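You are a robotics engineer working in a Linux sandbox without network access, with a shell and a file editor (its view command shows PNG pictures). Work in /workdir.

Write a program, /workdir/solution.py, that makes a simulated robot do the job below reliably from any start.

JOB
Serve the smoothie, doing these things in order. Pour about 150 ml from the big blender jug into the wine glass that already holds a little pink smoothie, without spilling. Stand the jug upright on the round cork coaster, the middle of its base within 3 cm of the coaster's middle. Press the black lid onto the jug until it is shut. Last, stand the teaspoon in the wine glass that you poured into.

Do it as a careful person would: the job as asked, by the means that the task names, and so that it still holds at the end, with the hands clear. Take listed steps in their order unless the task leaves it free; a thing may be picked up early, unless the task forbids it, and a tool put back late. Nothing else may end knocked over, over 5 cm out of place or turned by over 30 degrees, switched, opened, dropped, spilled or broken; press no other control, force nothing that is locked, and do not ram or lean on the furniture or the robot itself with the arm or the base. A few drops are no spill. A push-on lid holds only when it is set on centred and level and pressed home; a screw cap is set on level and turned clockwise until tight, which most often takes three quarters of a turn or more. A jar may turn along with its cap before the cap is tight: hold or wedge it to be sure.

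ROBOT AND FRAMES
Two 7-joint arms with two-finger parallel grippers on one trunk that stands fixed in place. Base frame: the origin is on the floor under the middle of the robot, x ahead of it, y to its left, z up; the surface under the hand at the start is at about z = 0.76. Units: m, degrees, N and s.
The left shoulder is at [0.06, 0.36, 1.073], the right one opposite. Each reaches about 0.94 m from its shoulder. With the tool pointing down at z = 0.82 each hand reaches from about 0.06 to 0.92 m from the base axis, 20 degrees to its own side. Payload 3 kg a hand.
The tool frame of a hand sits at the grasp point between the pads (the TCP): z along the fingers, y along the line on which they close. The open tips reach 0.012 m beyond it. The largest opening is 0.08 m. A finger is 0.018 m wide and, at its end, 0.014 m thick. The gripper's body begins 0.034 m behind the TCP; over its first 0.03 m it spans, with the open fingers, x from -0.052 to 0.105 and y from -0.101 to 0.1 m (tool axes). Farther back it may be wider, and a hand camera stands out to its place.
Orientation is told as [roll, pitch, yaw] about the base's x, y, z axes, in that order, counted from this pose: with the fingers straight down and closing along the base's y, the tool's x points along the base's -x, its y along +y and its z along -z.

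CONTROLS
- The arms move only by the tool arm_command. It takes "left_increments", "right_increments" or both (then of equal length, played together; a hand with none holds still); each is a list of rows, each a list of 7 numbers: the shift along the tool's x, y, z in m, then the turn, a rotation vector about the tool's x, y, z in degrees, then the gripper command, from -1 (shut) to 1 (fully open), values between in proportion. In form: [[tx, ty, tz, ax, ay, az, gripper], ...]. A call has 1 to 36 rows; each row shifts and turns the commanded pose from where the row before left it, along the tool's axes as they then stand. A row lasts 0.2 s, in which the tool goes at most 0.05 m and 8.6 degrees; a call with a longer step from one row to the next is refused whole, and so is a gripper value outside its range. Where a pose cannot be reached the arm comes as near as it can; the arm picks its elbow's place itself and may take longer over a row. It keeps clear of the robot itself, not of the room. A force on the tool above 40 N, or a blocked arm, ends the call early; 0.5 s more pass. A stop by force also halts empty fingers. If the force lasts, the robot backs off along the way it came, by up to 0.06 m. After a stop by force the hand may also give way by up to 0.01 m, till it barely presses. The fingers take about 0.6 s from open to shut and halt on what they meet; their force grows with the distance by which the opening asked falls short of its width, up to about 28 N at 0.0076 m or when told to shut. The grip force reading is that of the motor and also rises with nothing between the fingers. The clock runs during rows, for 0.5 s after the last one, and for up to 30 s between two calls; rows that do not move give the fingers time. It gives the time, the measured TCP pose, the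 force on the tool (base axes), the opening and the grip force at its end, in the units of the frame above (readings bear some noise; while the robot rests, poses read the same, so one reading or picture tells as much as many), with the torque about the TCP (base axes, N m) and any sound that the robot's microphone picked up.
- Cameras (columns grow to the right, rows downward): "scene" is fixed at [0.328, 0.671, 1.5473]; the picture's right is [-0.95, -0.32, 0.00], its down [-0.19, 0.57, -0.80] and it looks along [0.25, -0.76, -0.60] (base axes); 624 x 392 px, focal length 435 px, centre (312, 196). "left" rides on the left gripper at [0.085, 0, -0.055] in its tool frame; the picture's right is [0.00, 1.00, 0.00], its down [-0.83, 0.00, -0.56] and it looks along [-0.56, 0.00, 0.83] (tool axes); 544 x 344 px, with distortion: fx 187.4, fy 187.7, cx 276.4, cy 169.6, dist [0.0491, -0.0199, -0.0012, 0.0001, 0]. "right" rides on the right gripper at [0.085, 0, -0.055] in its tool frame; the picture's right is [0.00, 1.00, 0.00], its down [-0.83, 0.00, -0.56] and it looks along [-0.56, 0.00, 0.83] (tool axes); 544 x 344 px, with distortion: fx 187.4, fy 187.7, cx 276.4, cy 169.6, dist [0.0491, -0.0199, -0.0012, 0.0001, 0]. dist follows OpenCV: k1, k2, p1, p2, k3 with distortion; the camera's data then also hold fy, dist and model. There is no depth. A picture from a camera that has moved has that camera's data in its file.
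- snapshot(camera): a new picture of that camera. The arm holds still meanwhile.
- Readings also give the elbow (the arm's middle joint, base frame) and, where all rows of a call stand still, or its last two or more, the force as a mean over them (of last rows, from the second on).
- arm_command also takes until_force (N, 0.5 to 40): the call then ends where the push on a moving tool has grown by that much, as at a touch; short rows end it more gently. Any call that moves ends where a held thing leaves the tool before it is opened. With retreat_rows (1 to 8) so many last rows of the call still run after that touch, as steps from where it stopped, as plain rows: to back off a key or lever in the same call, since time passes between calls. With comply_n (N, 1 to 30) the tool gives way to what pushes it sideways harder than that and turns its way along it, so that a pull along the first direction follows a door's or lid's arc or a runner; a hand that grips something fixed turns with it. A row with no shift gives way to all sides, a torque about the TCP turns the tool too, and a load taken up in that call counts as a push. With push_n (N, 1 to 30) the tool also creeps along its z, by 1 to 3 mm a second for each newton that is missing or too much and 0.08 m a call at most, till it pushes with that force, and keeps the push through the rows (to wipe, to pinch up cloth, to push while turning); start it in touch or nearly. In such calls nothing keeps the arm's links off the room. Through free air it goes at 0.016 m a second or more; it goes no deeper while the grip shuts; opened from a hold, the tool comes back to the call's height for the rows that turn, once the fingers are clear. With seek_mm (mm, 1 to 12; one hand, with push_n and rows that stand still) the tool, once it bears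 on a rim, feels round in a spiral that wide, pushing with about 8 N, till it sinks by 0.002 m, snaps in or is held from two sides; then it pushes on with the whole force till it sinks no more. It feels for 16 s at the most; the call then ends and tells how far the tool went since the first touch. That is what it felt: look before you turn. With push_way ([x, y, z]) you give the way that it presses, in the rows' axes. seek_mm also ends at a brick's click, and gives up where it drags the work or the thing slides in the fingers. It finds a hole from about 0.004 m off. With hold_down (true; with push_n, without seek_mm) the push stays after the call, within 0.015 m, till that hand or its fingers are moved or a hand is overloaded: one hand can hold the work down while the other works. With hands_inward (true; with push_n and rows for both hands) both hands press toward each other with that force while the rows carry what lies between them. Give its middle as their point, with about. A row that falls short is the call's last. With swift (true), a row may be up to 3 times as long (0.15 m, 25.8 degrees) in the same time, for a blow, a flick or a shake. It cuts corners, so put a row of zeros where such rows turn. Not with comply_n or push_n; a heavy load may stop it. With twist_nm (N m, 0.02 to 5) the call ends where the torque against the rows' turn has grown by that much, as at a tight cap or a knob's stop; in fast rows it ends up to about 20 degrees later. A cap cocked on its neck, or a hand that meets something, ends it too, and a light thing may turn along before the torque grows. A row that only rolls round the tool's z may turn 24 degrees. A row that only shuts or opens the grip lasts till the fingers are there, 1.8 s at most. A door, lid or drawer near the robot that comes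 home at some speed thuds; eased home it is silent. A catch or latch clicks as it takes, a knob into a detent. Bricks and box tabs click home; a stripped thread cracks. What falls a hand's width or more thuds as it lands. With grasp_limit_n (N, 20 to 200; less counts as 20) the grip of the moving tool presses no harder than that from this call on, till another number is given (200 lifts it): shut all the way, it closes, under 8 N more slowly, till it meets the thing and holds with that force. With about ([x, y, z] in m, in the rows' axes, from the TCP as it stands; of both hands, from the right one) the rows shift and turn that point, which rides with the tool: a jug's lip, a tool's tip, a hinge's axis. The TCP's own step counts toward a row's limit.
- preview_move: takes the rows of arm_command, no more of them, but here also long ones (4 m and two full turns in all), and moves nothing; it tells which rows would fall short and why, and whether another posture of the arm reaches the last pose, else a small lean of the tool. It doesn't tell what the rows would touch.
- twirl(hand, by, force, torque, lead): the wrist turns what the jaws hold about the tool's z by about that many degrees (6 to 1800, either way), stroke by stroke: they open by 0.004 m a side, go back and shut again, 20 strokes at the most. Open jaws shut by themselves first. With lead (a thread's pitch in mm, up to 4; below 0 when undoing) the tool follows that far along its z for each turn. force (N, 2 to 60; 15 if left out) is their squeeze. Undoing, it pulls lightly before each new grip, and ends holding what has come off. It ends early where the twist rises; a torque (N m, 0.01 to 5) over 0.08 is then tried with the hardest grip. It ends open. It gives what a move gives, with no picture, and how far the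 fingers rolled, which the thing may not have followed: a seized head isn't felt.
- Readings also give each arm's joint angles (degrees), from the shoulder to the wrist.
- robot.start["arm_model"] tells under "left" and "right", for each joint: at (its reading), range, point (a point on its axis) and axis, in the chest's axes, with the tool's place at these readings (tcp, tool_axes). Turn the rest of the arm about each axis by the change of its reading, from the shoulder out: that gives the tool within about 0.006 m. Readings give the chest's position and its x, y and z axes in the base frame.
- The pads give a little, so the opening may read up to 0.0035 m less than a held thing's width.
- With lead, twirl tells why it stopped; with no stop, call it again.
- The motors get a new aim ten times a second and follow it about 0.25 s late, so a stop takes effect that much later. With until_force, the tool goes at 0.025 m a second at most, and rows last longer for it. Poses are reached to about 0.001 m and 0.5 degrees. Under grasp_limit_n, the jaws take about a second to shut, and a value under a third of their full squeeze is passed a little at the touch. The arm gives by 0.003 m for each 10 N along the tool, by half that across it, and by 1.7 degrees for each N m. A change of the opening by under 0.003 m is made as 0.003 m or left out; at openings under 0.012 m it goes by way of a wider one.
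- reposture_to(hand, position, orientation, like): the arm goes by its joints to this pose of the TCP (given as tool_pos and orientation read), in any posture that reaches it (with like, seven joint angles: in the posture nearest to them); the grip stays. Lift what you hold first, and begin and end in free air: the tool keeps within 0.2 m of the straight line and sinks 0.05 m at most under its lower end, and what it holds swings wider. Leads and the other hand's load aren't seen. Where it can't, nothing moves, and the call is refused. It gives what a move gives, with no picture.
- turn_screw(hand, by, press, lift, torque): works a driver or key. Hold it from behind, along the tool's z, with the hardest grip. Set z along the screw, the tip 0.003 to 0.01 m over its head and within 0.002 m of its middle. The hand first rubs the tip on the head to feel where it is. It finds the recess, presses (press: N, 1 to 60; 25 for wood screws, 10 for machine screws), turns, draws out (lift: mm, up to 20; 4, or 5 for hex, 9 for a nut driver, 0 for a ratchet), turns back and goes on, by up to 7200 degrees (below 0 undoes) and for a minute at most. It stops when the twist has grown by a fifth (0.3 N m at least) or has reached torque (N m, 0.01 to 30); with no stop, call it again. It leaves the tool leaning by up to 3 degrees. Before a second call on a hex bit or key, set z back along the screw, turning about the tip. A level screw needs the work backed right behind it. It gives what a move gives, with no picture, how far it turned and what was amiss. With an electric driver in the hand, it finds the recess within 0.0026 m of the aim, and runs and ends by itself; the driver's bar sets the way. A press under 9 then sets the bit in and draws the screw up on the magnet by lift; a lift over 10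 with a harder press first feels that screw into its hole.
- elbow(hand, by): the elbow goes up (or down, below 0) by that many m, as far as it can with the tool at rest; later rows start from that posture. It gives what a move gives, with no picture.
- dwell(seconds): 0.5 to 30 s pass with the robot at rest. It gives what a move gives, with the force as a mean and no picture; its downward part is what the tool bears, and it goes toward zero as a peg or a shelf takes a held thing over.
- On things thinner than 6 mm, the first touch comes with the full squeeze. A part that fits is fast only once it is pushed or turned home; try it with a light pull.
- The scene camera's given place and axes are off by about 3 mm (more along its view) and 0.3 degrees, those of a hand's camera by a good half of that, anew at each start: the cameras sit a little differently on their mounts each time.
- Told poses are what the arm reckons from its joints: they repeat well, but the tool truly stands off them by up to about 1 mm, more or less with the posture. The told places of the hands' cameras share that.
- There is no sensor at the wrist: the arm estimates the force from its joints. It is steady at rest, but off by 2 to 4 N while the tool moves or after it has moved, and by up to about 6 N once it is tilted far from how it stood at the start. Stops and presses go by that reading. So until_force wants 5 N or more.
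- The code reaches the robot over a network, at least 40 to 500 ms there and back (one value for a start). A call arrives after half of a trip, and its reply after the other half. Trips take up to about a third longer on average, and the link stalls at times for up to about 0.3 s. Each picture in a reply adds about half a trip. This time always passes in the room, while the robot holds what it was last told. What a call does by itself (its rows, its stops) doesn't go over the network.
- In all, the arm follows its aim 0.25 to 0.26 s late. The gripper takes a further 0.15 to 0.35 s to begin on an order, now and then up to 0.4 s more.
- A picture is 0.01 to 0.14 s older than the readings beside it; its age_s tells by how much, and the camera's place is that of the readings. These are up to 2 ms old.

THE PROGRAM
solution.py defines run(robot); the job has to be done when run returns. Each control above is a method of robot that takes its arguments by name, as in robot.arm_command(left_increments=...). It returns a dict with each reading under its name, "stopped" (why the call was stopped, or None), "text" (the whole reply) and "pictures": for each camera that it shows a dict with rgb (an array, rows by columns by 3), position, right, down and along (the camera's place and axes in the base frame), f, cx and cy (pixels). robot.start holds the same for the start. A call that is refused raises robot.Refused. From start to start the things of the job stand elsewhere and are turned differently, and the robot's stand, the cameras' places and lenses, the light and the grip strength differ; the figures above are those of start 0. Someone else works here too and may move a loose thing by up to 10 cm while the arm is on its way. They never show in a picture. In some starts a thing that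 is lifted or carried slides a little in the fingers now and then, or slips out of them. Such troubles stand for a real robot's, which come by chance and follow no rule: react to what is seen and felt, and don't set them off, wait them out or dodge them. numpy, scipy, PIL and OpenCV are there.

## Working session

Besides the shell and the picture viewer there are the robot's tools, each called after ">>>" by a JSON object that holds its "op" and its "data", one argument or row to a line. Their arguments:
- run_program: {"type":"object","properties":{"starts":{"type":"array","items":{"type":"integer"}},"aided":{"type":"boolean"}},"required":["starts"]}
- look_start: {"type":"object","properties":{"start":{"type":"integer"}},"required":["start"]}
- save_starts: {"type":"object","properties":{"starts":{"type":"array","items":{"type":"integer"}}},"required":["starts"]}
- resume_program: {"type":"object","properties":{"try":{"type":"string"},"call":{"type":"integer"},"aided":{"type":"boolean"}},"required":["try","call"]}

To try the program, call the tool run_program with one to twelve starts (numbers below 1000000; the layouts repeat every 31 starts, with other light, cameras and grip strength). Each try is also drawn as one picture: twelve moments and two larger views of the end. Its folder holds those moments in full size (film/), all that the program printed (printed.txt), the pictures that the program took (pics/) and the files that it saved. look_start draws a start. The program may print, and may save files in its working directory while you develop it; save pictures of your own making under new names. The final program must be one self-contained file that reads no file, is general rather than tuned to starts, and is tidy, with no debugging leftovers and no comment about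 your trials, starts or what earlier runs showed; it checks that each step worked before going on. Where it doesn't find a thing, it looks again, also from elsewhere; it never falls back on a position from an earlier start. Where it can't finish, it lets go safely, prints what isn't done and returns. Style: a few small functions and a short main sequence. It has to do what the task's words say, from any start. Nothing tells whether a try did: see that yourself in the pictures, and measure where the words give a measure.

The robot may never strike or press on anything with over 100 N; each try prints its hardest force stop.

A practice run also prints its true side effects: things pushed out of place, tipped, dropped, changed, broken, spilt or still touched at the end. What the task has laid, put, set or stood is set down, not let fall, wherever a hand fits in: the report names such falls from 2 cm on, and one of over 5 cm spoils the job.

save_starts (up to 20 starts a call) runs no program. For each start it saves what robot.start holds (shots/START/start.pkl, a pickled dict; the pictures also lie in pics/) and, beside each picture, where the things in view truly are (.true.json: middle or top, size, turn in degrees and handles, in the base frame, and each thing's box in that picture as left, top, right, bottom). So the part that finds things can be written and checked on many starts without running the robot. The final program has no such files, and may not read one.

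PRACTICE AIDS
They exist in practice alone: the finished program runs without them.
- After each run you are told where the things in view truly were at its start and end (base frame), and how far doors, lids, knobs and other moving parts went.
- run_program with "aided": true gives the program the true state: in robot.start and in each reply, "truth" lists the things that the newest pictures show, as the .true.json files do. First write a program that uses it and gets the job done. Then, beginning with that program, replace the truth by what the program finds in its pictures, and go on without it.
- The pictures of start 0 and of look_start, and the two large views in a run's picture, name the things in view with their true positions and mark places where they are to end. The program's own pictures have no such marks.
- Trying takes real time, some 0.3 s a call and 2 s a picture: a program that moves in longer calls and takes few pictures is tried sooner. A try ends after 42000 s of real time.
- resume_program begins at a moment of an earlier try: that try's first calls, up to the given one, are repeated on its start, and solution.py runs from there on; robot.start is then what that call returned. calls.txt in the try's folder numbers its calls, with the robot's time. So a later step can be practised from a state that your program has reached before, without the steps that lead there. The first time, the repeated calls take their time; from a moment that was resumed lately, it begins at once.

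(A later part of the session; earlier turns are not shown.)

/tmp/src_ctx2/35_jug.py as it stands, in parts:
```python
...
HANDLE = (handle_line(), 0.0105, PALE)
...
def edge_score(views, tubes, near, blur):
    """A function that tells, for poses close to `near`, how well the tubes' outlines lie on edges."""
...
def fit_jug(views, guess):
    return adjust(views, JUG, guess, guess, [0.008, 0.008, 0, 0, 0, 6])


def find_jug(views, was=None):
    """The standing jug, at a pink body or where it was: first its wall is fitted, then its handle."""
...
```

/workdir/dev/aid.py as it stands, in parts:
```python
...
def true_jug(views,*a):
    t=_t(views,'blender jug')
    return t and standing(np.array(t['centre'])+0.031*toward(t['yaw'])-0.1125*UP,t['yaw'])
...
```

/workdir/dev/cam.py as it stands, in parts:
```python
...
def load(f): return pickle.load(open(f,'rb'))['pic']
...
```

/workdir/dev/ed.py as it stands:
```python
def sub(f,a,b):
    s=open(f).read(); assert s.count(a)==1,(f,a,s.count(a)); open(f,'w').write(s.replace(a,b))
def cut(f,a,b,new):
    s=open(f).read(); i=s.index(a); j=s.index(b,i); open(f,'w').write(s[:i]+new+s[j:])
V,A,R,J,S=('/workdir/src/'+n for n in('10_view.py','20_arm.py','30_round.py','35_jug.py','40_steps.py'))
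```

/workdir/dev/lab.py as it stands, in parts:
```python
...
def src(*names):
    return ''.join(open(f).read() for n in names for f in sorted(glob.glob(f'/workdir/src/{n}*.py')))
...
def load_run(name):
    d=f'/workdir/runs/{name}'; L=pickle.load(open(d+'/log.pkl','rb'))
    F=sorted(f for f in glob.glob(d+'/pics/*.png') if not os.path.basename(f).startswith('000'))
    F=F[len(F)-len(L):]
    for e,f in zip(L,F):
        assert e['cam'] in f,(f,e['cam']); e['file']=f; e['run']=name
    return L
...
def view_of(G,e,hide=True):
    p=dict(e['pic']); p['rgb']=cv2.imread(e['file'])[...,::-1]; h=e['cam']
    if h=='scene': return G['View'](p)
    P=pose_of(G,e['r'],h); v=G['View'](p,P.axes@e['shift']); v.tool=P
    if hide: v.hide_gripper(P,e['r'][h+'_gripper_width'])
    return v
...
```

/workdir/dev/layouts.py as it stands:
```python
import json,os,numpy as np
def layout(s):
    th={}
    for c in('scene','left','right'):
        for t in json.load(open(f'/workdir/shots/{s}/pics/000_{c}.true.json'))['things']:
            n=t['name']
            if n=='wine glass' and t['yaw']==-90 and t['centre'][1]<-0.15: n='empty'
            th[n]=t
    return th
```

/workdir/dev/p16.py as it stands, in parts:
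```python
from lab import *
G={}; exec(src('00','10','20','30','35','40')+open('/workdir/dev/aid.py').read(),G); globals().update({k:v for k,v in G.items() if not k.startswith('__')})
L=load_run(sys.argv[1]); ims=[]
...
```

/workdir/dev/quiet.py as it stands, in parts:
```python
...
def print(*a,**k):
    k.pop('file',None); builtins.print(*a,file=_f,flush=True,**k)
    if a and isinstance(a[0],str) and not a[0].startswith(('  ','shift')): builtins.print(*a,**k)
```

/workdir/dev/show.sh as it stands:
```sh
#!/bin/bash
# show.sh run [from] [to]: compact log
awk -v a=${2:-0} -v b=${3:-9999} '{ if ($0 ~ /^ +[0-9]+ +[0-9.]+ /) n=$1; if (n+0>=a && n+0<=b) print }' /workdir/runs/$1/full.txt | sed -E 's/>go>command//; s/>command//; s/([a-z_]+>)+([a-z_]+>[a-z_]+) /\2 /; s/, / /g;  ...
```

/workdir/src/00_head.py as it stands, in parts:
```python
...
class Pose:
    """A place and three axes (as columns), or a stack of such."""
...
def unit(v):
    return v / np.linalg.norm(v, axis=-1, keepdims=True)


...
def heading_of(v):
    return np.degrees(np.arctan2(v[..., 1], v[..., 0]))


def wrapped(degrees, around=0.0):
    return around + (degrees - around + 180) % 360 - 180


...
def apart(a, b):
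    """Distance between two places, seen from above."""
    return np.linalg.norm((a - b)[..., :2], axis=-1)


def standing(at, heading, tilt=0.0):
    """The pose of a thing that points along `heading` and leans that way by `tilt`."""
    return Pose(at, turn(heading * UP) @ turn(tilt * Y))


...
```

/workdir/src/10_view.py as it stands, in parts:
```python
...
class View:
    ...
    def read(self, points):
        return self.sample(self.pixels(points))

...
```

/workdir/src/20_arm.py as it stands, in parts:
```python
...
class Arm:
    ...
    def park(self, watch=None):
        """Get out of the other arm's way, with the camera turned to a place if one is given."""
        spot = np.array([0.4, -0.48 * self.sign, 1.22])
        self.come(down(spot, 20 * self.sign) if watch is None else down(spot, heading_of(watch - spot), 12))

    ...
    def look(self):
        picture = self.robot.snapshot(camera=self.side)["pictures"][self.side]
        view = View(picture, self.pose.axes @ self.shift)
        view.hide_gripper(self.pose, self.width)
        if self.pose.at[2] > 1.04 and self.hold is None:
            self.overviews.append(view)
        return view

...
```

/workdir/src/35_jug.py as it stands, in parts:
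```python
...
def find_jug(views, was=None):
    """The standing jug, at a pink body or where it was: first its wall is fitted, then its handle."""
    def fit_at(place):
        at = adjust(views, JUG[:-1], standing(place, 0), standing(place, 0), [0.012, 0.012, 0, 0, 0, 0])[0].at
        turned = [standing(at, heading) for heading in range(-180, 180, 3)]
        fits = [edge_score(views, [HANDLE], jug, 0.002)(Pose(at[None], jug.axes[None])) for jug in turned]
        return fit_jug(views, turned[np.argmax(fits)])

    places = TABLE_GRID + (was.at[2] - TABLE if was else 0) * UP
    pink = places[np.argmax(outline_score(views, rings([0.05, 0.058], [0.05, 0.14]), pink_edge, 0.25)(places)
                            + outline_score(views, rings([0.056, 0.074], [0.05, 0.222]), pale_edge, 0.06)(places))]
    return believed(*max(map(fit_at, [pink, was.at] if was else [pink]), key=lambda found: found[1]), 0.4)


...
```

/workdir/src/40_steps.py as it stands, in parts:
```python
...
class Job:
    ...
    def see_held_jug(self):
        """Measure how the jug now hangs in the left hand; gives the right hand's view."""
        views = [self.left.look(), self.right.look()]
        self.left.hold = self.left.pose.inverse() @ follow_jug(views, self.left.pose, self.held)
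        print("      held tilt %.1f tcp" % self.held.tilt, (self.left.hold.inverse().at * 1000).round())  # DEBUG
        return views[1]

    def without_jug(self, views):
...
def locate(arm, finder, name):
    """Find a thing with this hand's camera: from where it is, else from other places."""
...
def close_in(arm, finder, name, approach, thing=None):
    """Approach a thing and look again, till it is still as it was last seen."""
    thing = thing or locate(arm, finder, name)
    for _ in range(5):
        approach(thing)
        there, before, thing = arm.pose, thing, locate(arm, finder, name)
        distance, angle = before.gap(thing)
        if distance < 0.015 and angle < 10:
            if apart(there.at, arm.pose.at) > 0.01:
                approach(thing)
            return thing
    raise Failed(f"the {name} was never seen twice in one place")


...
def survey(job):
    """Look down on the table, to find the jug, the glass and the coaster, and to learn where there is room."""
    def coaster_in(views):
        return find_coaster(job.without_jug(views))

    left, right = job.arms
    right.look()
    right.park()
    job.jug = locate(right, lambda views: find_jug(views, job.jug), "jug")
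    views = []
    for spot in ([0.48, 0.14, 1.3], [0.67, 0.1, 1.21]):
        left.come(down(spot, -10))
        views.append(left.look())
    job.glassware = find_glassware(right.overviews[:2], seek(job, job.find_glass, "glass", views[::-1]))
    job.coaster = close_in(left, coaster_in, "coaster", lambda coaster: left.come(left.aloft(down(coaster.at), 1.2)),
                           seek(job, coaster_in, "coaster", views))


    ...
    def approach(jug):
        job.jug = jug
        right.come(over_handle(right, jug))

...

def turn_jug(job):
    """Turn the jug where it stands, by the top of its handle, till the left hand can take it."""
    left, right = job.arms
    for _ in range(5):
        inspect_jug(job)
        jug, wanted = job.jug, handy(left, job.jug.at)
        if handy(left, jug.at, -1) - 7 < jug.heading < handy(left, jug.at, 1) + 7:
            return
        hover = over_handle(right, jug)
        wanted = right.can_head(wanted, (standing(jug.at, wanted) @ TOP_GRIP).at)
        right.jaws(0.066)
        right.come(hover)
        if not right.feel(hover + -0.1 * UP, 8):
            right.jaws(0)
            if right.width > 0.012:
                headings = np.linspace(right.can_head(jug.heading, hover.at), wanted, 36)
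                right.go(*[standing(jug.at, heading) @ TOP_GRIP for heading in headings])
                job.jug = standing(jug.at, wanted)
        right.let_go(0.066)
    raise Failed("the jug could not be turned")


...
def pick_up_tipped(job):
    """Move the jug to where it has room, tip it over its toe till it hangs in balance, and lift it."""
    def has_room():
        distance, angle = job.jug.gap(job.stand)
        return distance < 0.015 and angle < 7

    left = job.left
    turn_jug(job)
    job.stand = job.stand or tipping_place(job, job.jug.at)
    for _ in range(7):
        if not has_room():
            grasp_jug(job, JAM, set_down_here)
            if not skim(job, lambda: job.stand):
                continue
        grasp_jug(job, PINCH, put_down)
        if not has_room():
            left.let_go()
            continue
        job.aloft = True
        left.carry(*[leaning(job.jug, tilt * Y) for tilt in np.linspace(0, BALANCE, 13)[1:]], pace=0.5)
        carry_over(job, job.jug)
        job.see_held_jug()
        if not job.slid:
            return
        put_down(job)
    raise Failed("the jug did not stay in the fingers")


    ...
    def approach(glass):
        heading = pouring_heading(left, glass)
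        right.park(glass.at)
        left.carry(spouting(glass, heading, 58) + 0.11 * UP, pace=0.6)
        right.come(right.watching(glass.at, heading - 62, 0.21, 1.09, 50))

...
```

View /workdir/v/a.png

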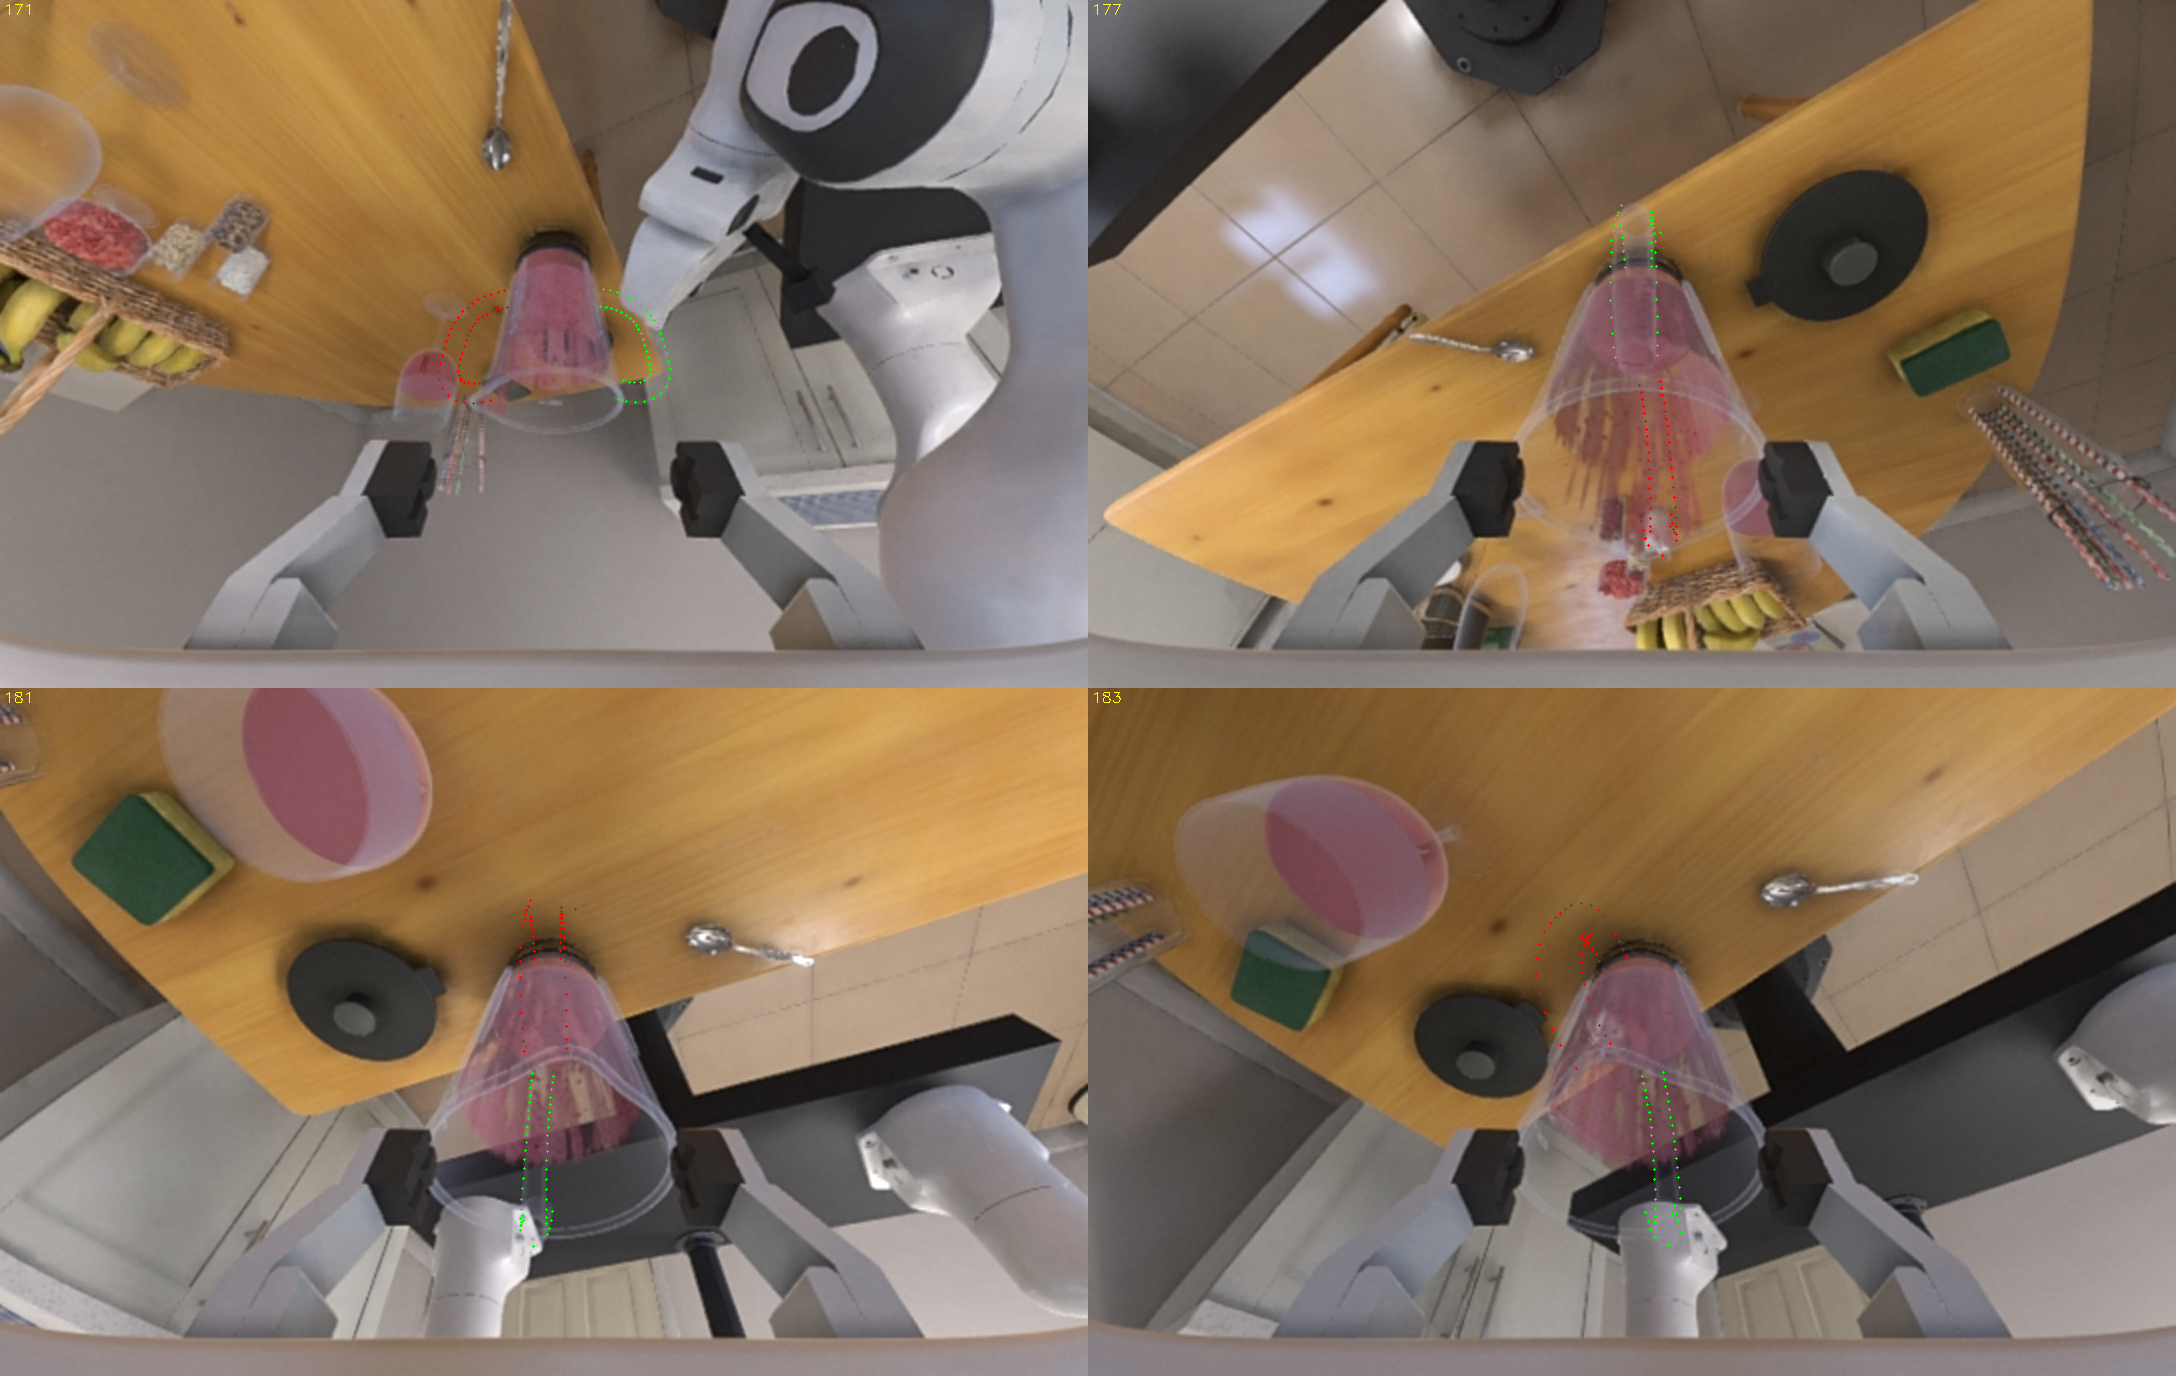

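```bash
cd /workdir; cat > dev/p17.py <<'E'
from lab import *
G={}; exec(src('00','10','20','30','35','40')+open('/workdir/dev/aid.py').read(),G); globals().update({k:v for k,v in G.items() if not k.startswith('__')})
H=np.arange(-180,180,1.5)
for run in sys.argv[1:]:
    L=load_run(run)
    for e in L:
        if e['where'].endswith('locate') and e['cam']=='right' and ('inspect' in e['where'] or 'turn_jug' in e['where'] or e['where'].endswith('survey>locate')):
            v=view_of(G,e); J=true_jug([v]); 
            if J is None: continue
            rel=abs(wrapped(H-heading_of(J.at-v.eye))); out=[]
            for blur in (0.002,0.0035):
                f=np.array([edge_score([v],[HANDLE],standing(J.at,h),blur)(Pose(J.at[None],standing(J.at,h).axes[None]))[0] for h in H])
                t=abs(wrapped(H-J.heading))<4; o=abs(wrapped(H-J.heading))>12
                out.append('true %.2f near %.2f far %.2f'%(f[t].max(),f[o&(rel<130)].max(),f[o&(rel>=130)].max(initial=0)))
            print(run,e['n'],'rel %3.0f'%abs(wrapped(J.heading-heading_of(J.at-v.eye))),' | '.join(out))
E
OMP_NUM_THREADS=1 python3 dev/p17.py 050_start70 050_start65 045_start92 045_start65 042_start{52,72,77} 041_start{42,45,60}
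```

```text
050_start70 3 rel  32 true 0.58 near 0.49 far 0.58 | true 0.56 near 0.52 far 0.58
050_start70 14 rel   2 true 0.84 near 0.33 far 0.37 | true 0.87 near 0.41 far 0.45
050_start70 24 rel   1 true 0.91 near 0.32 far 0.43 | true 0.88 near 0.33 far 0.56
050_start70 26 rel   0 true 0.93 near 0.23 far 0.47 | true 0.88 near 0.25 far 0.57
050_start70 65 rel   3 true 0.92 near 0.42 far 0.34 | true 0.90 near 0.45 far 0.53
050_start70 135 rel   2 true 0.92 near 0.45 far 0.30 | true 0.90 near 0.45 far 0.28
050_start70 177 rel   2 true 0.81 near 0.28 far 0.58 | true 0.90 near 0.30 far 0.72
050_start70 181 rel 174 true 0.34 near 0.38 far 0.30 | true 0.35 near 0.37 far 0.35
050_start70 183 rel 168 true 0.59 near 0.33 far 0.35 | true 0.62 near 0.40 far 0.41
050_start70 187 rel   0 true 0.85 near 0.25 far 0.64 | true 0.78 near 0.25 far 0.75
050_start70 191 rel 175 true 0.38 near 0.26 far 0.22 | true 0.45 near 0.30 far 0.27
050_start70 198 rel 175 true 0.31 near 0.25 far 0.18 | true 0.40 near 0.28 far 0.20
050_start70 200 rel 169 true 0.57 near 0.26 far 0.24 | true 0.61 near 0.28 far 0.26
050_start70 204 rel   1 true 0.86 near 0.23 far 0.65 | true 0.81 near 0.20 far 0.75
050_start70 208 rel 175 true 0.33 near 0.25 far 0.23 | true 0.41 near 0.28 far 0.26
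050_start70 210 rel 169 true 0.58 near 0.24 far 0.21 | true 0.60 near 0.26 far 0.25
050_start70 217 rel 169 true 0.57 near 0.22 far 0.22 | true 0.59 near 0.28 far 0.27
050_start70 221 rel   0 true 0.89 near 0.23 far 0.63 | true 0.80 near 0.19 far 0.76
050_start70 225 rel 175 true 0.37 near 0.25 far 0.18 | true 0.47 near 0.27 far 0.26
050_start70 227 rel 169 true 0.59 near 0.25 far 0.19 | true 0.62 near 0.30 far 0.24
050_start70 231 rel   0 true 0.89 near 0.21 far 0.66 | true 0.81 near 0.19 far 0.75
050_start70 238 rel   0 true 0.89 near 0.21 far 0.62 | true 0.83 near 0.25 far 0.76
050_start70 242 rel 175 true 0.30 near 0.27 far 0.14 | true 0.41 near 0.26 far 0.18
050_start70 244 rel 168 true 0.62 near 0.25 far 0.19 | true 0.67 near 0.31 far 0.22
050_start70 248 rel   1 true 0.88 near 0.23 far 0.62 | true 0.82 near 0.21 far 0.76
050_start70 252 rel 175 true 0.35 near 0.24 far 0.16 | true 0.47 near 0.25 far 0.19
050_start65 3 rel  29 true 0.13 near 0.49 far 0.57 | true 0.12 near 0.51 far 0.57
050_start65 13 rel 164 true 0.39 near 0.54 far 0.16 | true 0.38 near 0.58 far 0.20
050_start65 17 rel  71 true 0.61 near 0.47 far 0.27 | true 0.57 near 0.54 far 0.33
050_start65 21 rel   1 true 0.83 near 0.34 far 0.45 | true 0.86 near 0.35 far 0.52
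050_start65 30 rel   2 true 0.91 near 0.26 far 0.56 | true 0.92 near 0.33 far 0.65
050_start65 32 rel   0 true 0.93 near 0.29 far 0.50 | true 0.89 near 0.34 far 0.58
050_start65 68 rel   0 true 0.91 near 0.44 far 0.41 | true 0.88 near 0.50 far 0.60
050_start65 139 rel   3 true 0.78 near 0.24 far 0.24 | true 0.81 near 0.25 far 0.34
050_start65 181 rel   1 true 0.78 near 0.28 far 0.34 | true 0.83 near 0.28 far 0.37
045_start92 3 rel  33 true 0.34 near 0.51 far 0.57 | true 0.34 near 0.52 far 0.57
045_start92 11 rel 168 true 0.46 near 0.61 far 0.48 | true 0.46 near 0.64 far 0.59
045_start92 15 rel  65 true 0.56 near 0.40 far 0.36 | true 0.50 near 0.46 far 0.41
045_start92 19 rel   0 true 0.91 near 0.47 far 0.43 | true 0.85 near 0.54 far 0.58
045_start92 28 rel   1 true 0.92 near 0.27 far 0.42 | true 0.91 near 0.26 far 0.52
045_start92 67 rel  30 true 0.92 near 0.46 far 0.43 | true 0.90 near 0.58 far 0.47
045_start92 69 rel   2 true 0.88 near 0.37 far 0.64 | true 0.87 near 0.44 far 0.77
045_start92 78 rel   0 true 0.88 near 0.42 far 0.57 | true 0.89 near 0.47 far 0.65
045_start92 142 rel   1 true 0.91 near 0.47 far 0.47 | true 0.85 near 0.54 far 0.54
045_start92 182 rel   1 true 0.94 near 0.38 far 0.36 | true 0.89 near 0.43 far 0.38
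045_start65 3 rel  29 true 0.12 near 0.47 far 0.60 | true 0.12 near 0.49 far 0.60
045_start65 11 rel 164 true 0.39 near 0.57 far 0.13 | true 0.42 near 0.60 far 0.15
045_start65 15 rel  73 true 0.56 near 0.47 far 0.30 | true 0.54 near 0.52 far 0.32
045_start65 19 rel   1 true 0.85 near 0.37 far 0.43 | true 0.85 near 0.38 far 0.55
045_start65 28 rel   2 true 0.86 near 0.28 far 0.48 | true 0.89 near 0.37 far 0.60
045_start65 66 rel   2 true 0.88 near 0.36 far 0.39 | true 0.89 near 0.45 far 0.53
045_start65 134 rel   2 true 0.85 near 0.34 far 0.43 | true 0.88 near 0.41 far 0.52
045_start65 169 rel  69 true 0.36 near 0.33 far 0.34 | true 0.32 near 0.43 far 0.38
045_start65 172 rel 137 true 0.29 near 0.52 far 0.22 | true 0.29 near 0.52 far 0.22
045_start65 174 rel 166 true 0.00 near 0.57 far 0.14 | true 0.00 near 0.57 far 0.14
045_start65 176 rel 141 true 0.00 near 0.00 far 0.00 | true 0.00 near 0.00 far 0.00
045_start65 178 rel 156 true 0.00 near 0.20 far 0.14 | true 0.00 near 0.20 far 0.14
045_start65 182 rel  69 true 0.32 near 0.38 far 0.30 | true 0.33 near 0.43 far 0.34
045_start65 185 rel 137 true 0.33 near 0.46 far 0.22 | true 0.33 near 0.46 far 0.22
045_start65 187 rel 166 true 0.00 near 0.63 far 0.19 | true 0.00 near 0.63 far 0.19
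045_start65 189 rel 141 true 0.00 near 0.00 far 0.00 | true 0.00 near 0.00 far 0.00
045_start65 191 rel 156 true 0.00 near 0.23 far 0.12 | true 0.00 near 0.23 far 0.12
045_start65 195 rel  69 true 0.35 near 0.36 far 0.35 | true 0.36 near 0.43 far 0.39
045_start65 198 rel 137 true 0.39 near 0.47 far 0.24 | true 0.39 near 0.47 far 0.24
045_start65 200 rel 166 true 0.00 near 0.53 far 0.15 | true 0.00 near 0.53 far 0.15
045_start65 202 rel 141 true 0.00 near 0.00 far 0.00 | true 0.00 near 0.00 far 0.00
045_start65 204 rel 156 true 0.00 near 0.20 far 0.14 | true 0.00 near 0.20 far 0.14
042_start52 8 rel  33 true 0.38 near 0.45 far 0.49 | true 0.38 near 0.47 far 0.49
042_start52 11 rel 167 true 0.43 near 0.60 far 0.33 | true 0.50 near 0.70 far 0.38
042_start52 15 rel  65 true 0.57 near 0.43 far 0.33 | true 0.52 near 0.47 far 0.35
042_start52 19 rel   0 true 0.91 near 0.37 far 0.48 | true 0.86 near 0.40 far 0.58
042_start52 29 rel   0 true 0.92 near 0.23 far 0.44 | true 0.91 near 0.28 far 0.50
042_start52 162 rel   1 true 0.87 near 0.24 far 0.44 | true 0.89 near 0.26 far 0.59
042_start72 8 rel  37 true 0.86 near 0.26 far 0.34 | true 0.87 near 0.32 far 0.35
042_start72 11 rel   1 true 0.80 near 0.39 far 0.38 | true 0.90 near 0.46 far 0.45
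042_start72 20 rel   1 true 0.88 near 0.21 far 0.40 | true 0.91 near 0.23 far 0.38
042_start72 23 rel 109 true 0.79 near 0.32 far 0.42 | true 0.80 near 0.32 far 0.43
042_start72 161 rel   1 true 0.84 near 0.22 far 0.46 | true 0.91 near 0.27 far 0.57
042_start77 8 rel  13 true 0.63 near 0.21 far 0.38 | true 0.66 near 0.24 far 0.38
042_start77 11 rel   1 true 0.83 near 0.30 far 0.32 | true 0.88 near 0.35 far 0.37
042_start77 22 rel   0 true 0.85 near 0.27 far 0.38 | true 0.71 near 0.28 far 0.50
042_start77 25 rel 124 true 0.70 near 0.27 far 0.46 | true 0.69 near 0.26 far 0.49
042_start77 157 rel   1 true 0.84 near 0.33 far 0.29 | true 0.90 near 0.27 far 0.36
041_start42 8 rel  28 true 0.10 near 0.53 far 0.56 | true 0.10 near 0.53 far 0.56
041_start42 12 rel 163 true 0.45 near 0.61 far 0.31 | true 0.45 near 0.72 far 0.37
041_start42 16 rel  70 true 0.66 near 0.36 far 0.22 | true 0.74 near 0.40 far 0.31
041_start42 20 rel   2 true 0.92 near 0.39 far 0.42 | true 0.87 near 0.39 far 0.55
041_start42 29 rel   1 true 0.85 near 0.26 far 0.27 | true 0.88 near 0.30 far 0.30
041_start42 153 rel   2 true 0.80 near 0.29 far 0.59 | true 0.91 near 0.34 far 0.73
041_start45 8 rel  37 true 0.31 near 0.43 far 0.21 | true 0.30 near 0.44 far 0.21
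041_start45 10 rel  50 true 0.79 near 0.49 far 0.46 | true 0.78 near 0.52 far 0.46
041_start45 13 rel   1 true 0.89 near 0.41 far 0.43 | true 0.89 near 0.44 far 0.48
041_start45 23 rel   1 true 0.92 near 0.30 far 0.32 | true 0.91 near 0.32 far 0.33
041_start45 158 rel   2 true 0.90 near 0.31 far 0.37 | true 0.95 near 0.30 far 0.38
041_start60 8 rel  27 true 0.16 near 0.54 far 0.56 | true 0.16 near 0.56 far 0.56
041_start60 11 rel 163 true 0.26 near 0.51 far 0.28 | true 0.25 near 0.61 far 0.37
041_start60 15 rel  68 true 0.50 near 0.57 far 0.36 | true 0.52 near 0.64 far 0.38
041_start60 19 rel   0 true 0.92 near 0.38 far 0.38 | true 0.87 near 0.43 far 0.45
041_start60 29 rel   0 true 0.94 near 0.27 far 0.44 | true 0.90 near 0.26 far 0.56
041_start60 161 rel   1 true 0.88 near 0.29 far 0.42 | true 0.85 near 0.30 far 0.49
```

```bash
cd /workdir; python3 - <<'E'
import sys; sys.path.insert(0,'/workdir/dev')
from ed import *
cut(J,'        turned = [standing','        return fit_jug(views, turned','''        turned = [standing(at, heading) for heading in np.arange(-180, 180, 1.5)]
        fits = [edge_score(views, [HANDLE], jug, 0.002)(Pose(at[None], jug.axes[None]))
                - 0.2 * (jug.axes[:, 0] @ unit((views[0].eye - at) * [1, 1, 0]) > 0.7) for jug in turned]
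''')
sub(J,'''first its wall is fitted, then its handle."""''','''first its wall is fitted, then its handle.

    A handle on the far side is doubted, as streaks of smoothie on the wall look like one.
    """''')
sub(S,'''    for _ in range(5):
        approach(thing)''','''    for _ in range(7):
        approach(thing)''')
E
cat > dev/p18.py <<'E'
from lab import *
G={}; exec(src('00','10','20','30','35','40')+open('/workdir/dev/aid.py').read(),G); globals().update({k:v for k,v in G.items() if not k.startswith('__')})
G['believed']=lambda p,f,l:(p,f)
for run in sys.argv[1:]:
    L=load_run(run); V=[view_of(G,e) for e in L[:9] if e['cam']=='right'][:2]; J=true_jug(V); out=[]
    for vs in (V[:1],V[1:],V):
        p,f=find_jug(vs); out.append('%.2f %3.0fmm %4.0f'%(f,1000*apart(p.at,J.at),wrapped(p.heading-J.heading)))
    print(run,J.at[:2],' | '.join(out))
E
OMP_NUM_THREADS=1 python3 dev/p18.py 039_start33 041_start42 041_start45 040_start50 042_start52 040_start59 041_start60 050_start65 050_start70 042_start72 042_start77 045_start92 030_start{0,2,4,6,10,13,15,27}
```

```text
039_start33 [ 0.646 -0.015] 0.72   2mm    0 | 0.41   9mm  -44 | 0.53   1mm    0
041_start42 [0.636 0.076] 0.74   2mm    0 | 0.44   4mm  -40 | 0.53   2mm    1
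041_start45 [ 0.655 -0.059] 0.70   2mm    1 | 0.36   8mm  -44 | 0.51   1mm    2
040_start50 [ 0.639 -0.057] 0.71   1mm    0 | 0.45   6mm -175 | 0.55   2mm    1
042_start52 [ 0.62 -0.05] 0.69   1mm    1 | 0.45   3mm  -43 | 0.55   1mm    1
040_start59 [0.637 0.014] 0.74   1mm    1 | 0.42   3mm  -42 | 0.53   2mm    1
041_start60 [0.597 0.02 ] 0.71   0mm   -0 | 0.47   5mm  -40 | 0.55   2mm    0
050_start65 [0.616 0.031] 0.70   1mm    2 | 0.46   1mm  -41 | 0.53   1mm    2
050_start70 [ 0.591 -0.083] 0.71   1mm    1 | 0.52   2mm    1 | 0.61   2mm    2
042_start72 [ 0.55  -0.207] 0.69   2mm    1 | 0.69   1mm    1 | 0.69   1mm    1
042_start77 [ 0.4   -0.161] 0.29   2mm    1 | 0.71   4mm    1 | 0.49   2mm    1
045_start92 [ 0.62 -0.05] 0.71   0mm    0 | 0.46   1mm  -43 | 0.56   1mm    1
030_start0 [ 0.57 -0.1 ] 0.71   0mm    2 | 0.53   3mm    2 | 0.61   0mm    1
030_start2 [ 0.646 -0.015] 0.73   0mm    1 | 0.41   5mm  -44 | 0.54   1mm    2
030_start4 [ 0.57 -0.05] 0.63   2mm   -0 | 0.48   2mm  -37 | 0.54   1mm    0
030_start6 [ 0.553 -0.167] 0.35   1mm   -0 | 0.62   1mm    1 | 0.48   1mm    0
030_start10 [ 0.55  -0.207] 0.76   1mm   -0 | 0.71   1mm    1 | 0.73   1mm    0
030_start13 [ 0.654 -0.044] 0.65   3mm    1 | 0.40   8mm  -46 | 0.50   3mm    1
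030_start15 [ 0.4   -0.161] 0.32 463mm  114 | 0.73   4mm    1 | 0.47   2mm    1
030_start27 [ 0.468 -0.111] 0.66   0mm    1 | 0.72   1mm    0 | 0.69   0mm    1
```

```bash
cd /workdir; python3 - <<'E'
import sys; sys.path.insert(0,'/workdir/dev')
from ed import *
cut(S,'    right.look()\n    right.park()\n    job.jug =','    views = []','''    right.look()
    right.park()
    right.look()
    job.jug = find_jug(right.overviews[-2:], job.jug) or locate(right, find_jug, "jug")
''')
E
W=200 dev/show.sh 050_start65 33 66; echo ...; W=200 dev/show.sh 050_start65 140 190
```

```text
   33  85.0 come>rise r 4 p [0.5463 0.1018 1.1799] q [50 22 -9 74 4 85 85] F [-0.7 1.2 1.2] w 0.0663 0.1  
   34  90.3 come>swing r 0 p [0.4001 -0.4801 1.2201] q [-29 -36 2 131 13 86 -95] F [-0.1 1.1 2.5] w 0.0663 0.0  
   35  91.7 grasp_jug>jaws l 1 p [0.4002 0.48 1.2203] q [-18 -36 -1 130 -1 85 -39] F [0.0 -1.9 -0.9] w 0.06 0.1  
   36  95.0 come>swing l 0 p [0.4691 0.0767 1.1798] q [54 -10 5 138 -90 89 -13] F [1.2 2.0 2.1] w 0.06 0.1  
   37 103.1 ease>feel l 36 p [0.4698 0.0775 1.0016] q [53 11 6 139 -92 91 10] F [-0.2 0.6 2.7] w 0.06 0.0  
   38 107.8 ease>feel l 19 p [0.4697 0.0775 0.9068] q [56 26 4 134 -92 91 20] F [2.0 1.3 2.8] w 0.06 0.0  
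      jug_in_place fit 0.54  [0.619 0.033 0.76 ] -44
   41 110.2 pick_up_tipped>grasp_jug l 1 p [0.4867 0.0871 0.9046] q [54 26 2 134 -94 89 20] F [1.5 -0.3 3.8] w 0.06 0.0  
   42 113.3 grasp_jug>feel l 11 p [0.5311 0.112 0.9055] q [50 27 -1 133 -100 86 20] F [-0.4 1.6 2.6] w 0.06 0.1  
   43 115.4 take>jaws l 1 p [0.5302 0.1126 0.9038] q [51 27 -1 133 -100 86 19] F [-2.8 2.5 3.3] w 0.0317 27.4  
   44 117.3 come>swing r 0 p [0.4702 -0.1351 1.1801] q [0 -28 21 133 27 62 -56] F [-1.7 -0.5 2.9] w 0.0663 0.2  
   45 118.7 skim>come r 2 p [0.4695 -0.1364 1.1394] q [1 -27 21 138 29 55 -58] F [0.2 -0.2 3.1] w 0.0663 0.0  
   46 120.8 pick_up_tipped>skim l 5 p [0.5309 0.1125 0.9305] q [50 23 -1 134 -99 86 16] F [-2.4 3.9 1.7] w 0.0376 27.1  
      follow [0.41 0.22 0.27 0.39 0.17]
      held tilt 7.4 tcp [-121.   -5.  149.]
      find_coaster fit 0.70  [ 0.459 -0.027  0.766] 0
   49 124.8 skim>carry l 4 p [0.513 0.1222 0.9279] q [52 23 0 137 -99 90 24] F [2.1 2.2 -6.4] w 0.0374 27.0  
   50 125.9 skim>carry l 1 p [0.5128 0.1219 0.9312] q [52 23 0 137 -99 90 25] F [1.5 1.6 -9.1] w 0.0374 26.9  
      follow [0.44 0.25 0.25 0.43 0.12]
      held tilt 2.5 tcp [-120.   -3.  149.]
      find_coaster fit 0.76  [ 0.459 -0.028  0.766] 0
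   53 135.0 skim>feel l 30 p [0.4705 0.148 0.9284] q [52 30 2 125 -70 105 22] F [2.5 1.8 -8.7] w 0.0374 26.8  
      follow [0.32 0.23 0.25 0.31 0.08]
      held tilt 1.4 tcp [-120.   -2.  149.]
      find_coaster fit 0.73  [ 0.459 -0.028  0.766] 0
      follow [0.33 0.21 0.25 0.31 0.1 ]
      held tilt 1.4 tcp [-119.   -3.  149.]
   58 140.3 lower_over>carry l 1 p [0.4728 0.1515 0.926] q [52 30 2 126 -71 104 22] F [0.8 1.9 -7.9] w 0.0374 26.7  
   59 142.4 set_down>feel l 12 p [0.4731 0.1496 0.9097] q [52 33 2 124 -71 104 24] F [0.7 0.4 0.8] w 0.0369 26.3 STOP 6 (left hand): the force on the tool changed by as much 
DOWN lean [-1. -0.  0.] gap -0.0002
   60 143.4 set_down>carry l 1 p [0.4713 0.1493 0.9087] q [52 33 2 124 -71 104 24] F [2.2 1.8 3.1] w 0.0361 27.2  
   61 145.0 let_go>jaws l 1 p [0.4714 0.1493 0.9098] q [52 33 2 124 -71 105 25] F [1.6 2.8 1.9] w 0.06 0.1  
   62 146.7 set_down>let_go l 4 p [0.4354 0.0904 0.9028] q [57 37 5 117 -66 110 25] F [1.5 2.5 0.6] w 0.06 0.1  
   63 149.0 come>rise l 7 p [0.4362 0.0901 1.1804] q [57 5 6 122 -74 120 -4] F [0.5 2.7 1.5] w 0.06 0.2  
   64 152.5 come>swing l 0 p [0.4 0.4804 1.2193] q [-18 -36 -1 131 0 85 -39] F [0.0 -0.3 -0.9] w 0.06 0.1  
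   65 153.7 come>rise r 2 p [0.4696 -0.1364 1.1804] q [0 -28 20 133 27 61 -56] F [-1.5 -1.9 1.4] w 0.0663 0.1  
   66 157.8 come>swing r 0 p [0.4891 0.1428 1.1797] q [54 19 -6 76 2 84 74] F [-0.6 -0.6 2.0] w 0.0663 0.0  
...
  140 325.7 come>rise r 4 p [0.4084 0.1409 1.1809] q [50 9 5 91 -1 80 80] F [0.4 1.0 2.0] w 0.0663 0.1  
  141 331.2 come>swing r 0 p [0.4002 -0.48 1.2202] q [-26 -34 0 129 12 88 -107] F [-0.2 -0.1 1.1] w 0.0663 0.2  
  142 332.3 grasp_jug>jaws l 1 p [0.4002 0.4791 1.2196] q [-18 -36 -1 131 0 85 -39] F [-0.8 -0.6 -0.6] w 0.0599 0.2  
  143 336.1 come>swing l 0 p [0.3467 0.0848 1.1798] q [50 -6 24 131 -65 118 -9] F [1.6 2.0 0.9] w 0.0599 0.0  
  144 344.1 ease>feel l 36 p [0.3464 0.0847 1.0014] q [50 16 24 132 -62 113 15] F [0.1 0.8 3.3] w 0.0599 0.1  
  145 348.8 ease>feel l 19 p [0.347 0.0846 0.9065] q [53 30 19 129 -62 110 25] F [0.3 1.5 0.9] w 0.0599 0.2  
      jug_in_place fit 0.53  [0.5   0.101 0.76 ] -22
  148 351.1 stand_jug>grasp_jug l 1 p [0.3591 0.1003 0.9048] q [51 29 18 131 -64 108 25] F [1.0 1.5 2.0] w 0.0599 0.0  
  149 354.0 grasp_jug>feel l 10 p [0.389 0.1403 0.9055] q [48 26 16 136 -68 104 25] F [2.0 1.0 1.3] w 0.0599 0.0  
  150 355.5 take>jaws l 1 p [0.3877 0.1405 0.9039] q [48 26 16 136 -68 104 24] F [-1.6 1.9 1.5] w 0.0317 27.0  
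  151 357.8 come>swing r 0 p [0.3486 -0.263 1.1798] q [7 -56 1 152 18 74 -60] F [-0.6 -0.4 2.9] w 0.0663 0.0  
  152 359.0 skim>come r 2 p [0.3496 -0.2627 1.1398] q [8 -56 1 158 19 68 -62] F [-0.9 -1.8 2.8] w 0.0663 0.1  
  153 361.6 stand_jug>skim l 5 p [0.3881 0.1409 0.9312] q [47 21 17 137 -68 104 22] F [1.5 2.9 -14.3] w 0.0353 27.1  
  154 362.9 stand_jug>skim l 2 p [0.3876 0.1405 0.9285] q [48 22 17 137 -68 104 21] F [1.0 2.8 -13.5] w 0.0353 27.0  
      follow [0.4  0.23 0.31 0.4  0.13]
      held tilt 7.5 tcp [-120.   -6.  144.]
      find_coaster fit 0.80  [ 0.459 -0.026  0.766] 0
  157 367.6 skim>carry l 4 p [0.3681 0.1354 0.9261] q [51 26 16 135 -66 111 29] F [1.2 2.6 -13.9] w 0.0357 27.0  
      follow [0.37 0.21 0.24 0.37 0.1 ]
      held tilt 2.6 tcp [-119.   -7.  143.]
      find_coaster fit 0.70  [ 0.459 -0.026  0.766] 0
  160 374.1 skim>feel l 14 p [0.3674 0.0687 0.9253] q [56 31 18 129 -72 114 28] F [1.4 1.1 -12.4] w 0.0359 26.8  
      follow [0.43 0.22 0.27 0.43 0.11]
      held tilt 0.1 tcp [-119.   -6.  142.]
      find_coaster fit 0.09 NO [0.845 0.157 0.766] 0
  163 378.8 skim>feel l 4 p [0.3695 0.0525 0.9241] q [56 32 18 127 -73 115 27] F [0.5 2.5 -12.9] w 0.0359 26.4  
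      follow [0.43 0.24 0.27 0.43 0.13]
      held tilt 0.3 tcp [-119.   -7.  143.]
      find_coaster fit 0.26 NO [ 0.916 -0.342  0.766] 0
      follow [0.43 0.25 0.28 0.42 0.1 ]
      held tilt 0.3 tcp [-118.   -6.  143.]
  168 386.4 set_down>feel l 12 p [0.369 0.0535 0.9109] q [56 34 17 126 -73 115 28] F [1.3 2.4 -10.2] w 0.0359 27.1 STOP 5 (left hand): the force on the tool changed by as much 
DOWN lean [-0. -0.  0.] gap 0.0022
  169 387.6 set_down>carry l 1 p [0.3705 0.0524 0.9114] q [56 34 17 126 -73 114 28] F [-2.2 5.4 -1.8] w 0.0359 27.1  
  170 388.6 set_down>carry l 1 p [0.3708 0.0521 0.9113] q [56 35 17 125 -73 115 28] F [-4.3 6.3 3.8] w 0.0361 26.8  
  171 389.7 set_down>carry l 1 p [0.3704 0.0534 0.9104] q [56 35 17 126 -73 115 29] F [-4.7 4.2 7.6] w 0.0359 27.4  
  172 392.7 let_go>jaws l 1 p [0.3701 0.0533 0.9089] q [56 35 17 126 -73 115 28] F [0.5 1.8 1.3] w 0.06 0.1  
  173 394.3 set_down>let_go l 4 p [0.3207 0.0058 0.8933] q [62 41 19 117 -68 120 28] F [0.5 2.2 1.8] w 0.06 0.1  
  174 395.4 set_down>let_go l 1 p [0.3194 0.0063 0.8986] q [62 40 19 118 -68 120 28] F [1.0 0.8 0.4] w 0.06 0.1  
      find_coaster fit 0.10 NO [0.842 0.154 0.766] 0
  176 398.5 come>rise l 8 p [0.3197 0.0056 1.1805] q [60 4 24 125 -74 124 -4] F [1.5 1.9 1.9] w 0.06 0.0  
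  177 401.8 come>swing l 0 p [0.3996 0.4804 1.2204] q [-18 -36 -1 130 0 85 -39] F [1.2 0.0 0.4] w 0.06 0.1  
  178 403.1 come>rise r 2 p [0.3493 -0.2632 1.1798] q [8 -56 1 152 18 73 -60] F [-0.3 -0.4 -0.2] w 0.0663 0.1  
  179 407.8 come>swing r 0 p [0.387 0.0443 1.1803] q [41 -8 9 111 2 76 95] F [-1.1 -0.6 4.3] w 0.0663 0.1  
  180 413.2 ease>feel r 23 p [0.3879 0.044 1.0649] q [40 -4 10 125 1 60 95] F [0.1 -0.6 2.4] w 0.0663 0.0  
      find_jug fit 0.59  [ 0.462 -0.029  0.766] -44
      find_coaster fit 0.12 NO [0.35  0.114 0.766] 0
JUG OFF COASTER [ 0.0029 -0.003   0.    ]
  183 417.1 come>rise r 3 p [0.3874 0.0441 1.1805] q [40 -8 11 111 1 76 95] F [-0.6 -1.5 2.6] w 0.0663 0.1  
  184 422.5 come>swing r 0 p [0.42 -0.2652 1.1799] q [-16 -40 15 141 35 79 -92] F [-0.9 -0.9 2.9] w 0.0663 0.1  
  185 423.9 sight_rim>come r 2 p [0.4201 -0.266 1.1398] q [-15 -40 16 146 37 73 -94] F [-0.6 -0.7 3.6] w 0.0663 0.0  
  186 427.0 come>swing l 0 p [0.4613 -0.0293 1.1797] q [38 -1 6 103 0 78 44] F [-1.8 0.2 -0.2] w 0.06 0.1  
  187 428.5 sight_rim>come l 3 p [0.4618 -0.0291 1.0964] q [38 1 6 114 0 66 44] F [0.3 1.0 0.5] w 0.06 0.2  
      jug_in_place fit 0.55  [ 0.461 -0.027  0.766] -44
  190 431.3 come>rise l 3 p [0.4615 -0.0287 1.1799] q [37 -1 7 103 0 77 44] F [-2.4 0.6 -0.7] w 0.06 0.1  
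```

```bash
cd /workdir; cat > dev/moved.py <<'E'
from lab import *
for run in sys.argv[1:]:
    run=os.path.basename(run)
    try: L=pickle.load(open(f'/workdir/runs/{run}/log.pkl','rb'))
    except Exception: continue
    last={}; out=[]
    for e in L:
        for t in e['pic'].get('truth') or []:
            n=t['name']
            if n in('paper straw','strawberry') or 'centre' not in t: continue
            c=np.array(t['centre'])
            if n=='wine glass' and t.get('yaw')==-90 and c[1]<-0.15: n='empty'
            if n=='blender jug': 
                c=c+0.031*np.array([np.cos(np.radians(t['yaw'])),np.sin(np.radians(t['yaw'])),0])
                if any(x['hold'] is not None for x in L if x['n']<=e['n']): continue
            if n in last and np.linalg.norm((c-last[n][0])[:2])>0.012 and abs(c[2]-last[n][0][2])<0.003: out.append('%s %d-%d %s'%(n,last[n][1],e['n'],(c-last[n][0])[:2]))
            last[n]=(c,e['n'])
    print(run,len(L),out)
E
python3 dev/moved.py runs/0{2[2-9],3,4,5}*
```

```text
023_start3 30 []
023_start8 30 []
024_start8 16 []
025_start8 11 []
026_start21 2 []
026_start8 2 []
027_start21 97 []
027_start8 107 []
028_start8 20 []
029_start8 25 ['teaspoon 83-90 [ 0.04  -0.066]']
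030_start0 4 []
030_start10 4 []
030_start13 4 []
030_start15 4 []
030_start2 4 []
030_start27 4 []
030_start4 4 []
030_start6 4 []
031_start21 16 ['teaspoon 41-50 [ 0.015 -0.001]', 'teaspoon 56-64 [0.016 0.003]']
031_start6 23 ['teaspoon 42-50 [ 0.01 -0.01]']
032_start21 22 []
033_start21 0 []
034_start21 0 []
035_start21 0 []
036_start21 5 []
037_start11 50 ['blender jug 29-40 [0.017  0.0109]']
037_start2 104 ['teaspoon 341-370 [-0.026  0.469]']
038_start2 1 []
039_start33 80 ['coaster 127-139 [-0.016  0.012]', 'teaspoon 189-199 [ 0.033 -0.074]']
039_start42 112 []
040_start42 72 []
040_start50 77 []
040_start52 124 []
040_start59 80 []
041_start42 75 []
041_start45 80 []
041_start52 72 ['teaspoon 205-213 [0.067 0.031]']
041_start60 74 []
042_start52 80 ['teaspoon 206-214 [-0.03  -0.074]']
042_start65 50 ['blender lid 60-71 [-0.022  0.004]']
042_start70 95 []
042_start72 84 ['blender lid 58-68 [-0.017  0.013]']
042_start77 88 []
042_start92 49 []
043_start70 28 []
044_start70 15 []
045_start65 66 ['blender lid 143-153 [0.004 0.03 ]']
045_start92 70 []
046_start65 10 ['blender lid 17-19 [-0.042  0.048]']
047_start65 1 []
048_start65 9 ['blender jug 2-4 [0.0615 0.0023]', 'blender jug 4-6 [-0.0615 -0.0003]', 'blender jug 6-8 [0.0625 0.0003]', 'blender jug 8-10 [-0.0625 -0.0003]', 'blender jug 10-12 [0.0625 0.0013]', 'blender lid 16-18 [-0.136  0.039]']
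049_start65 12 []
050_start65 77 []
050_start70 80 []
```

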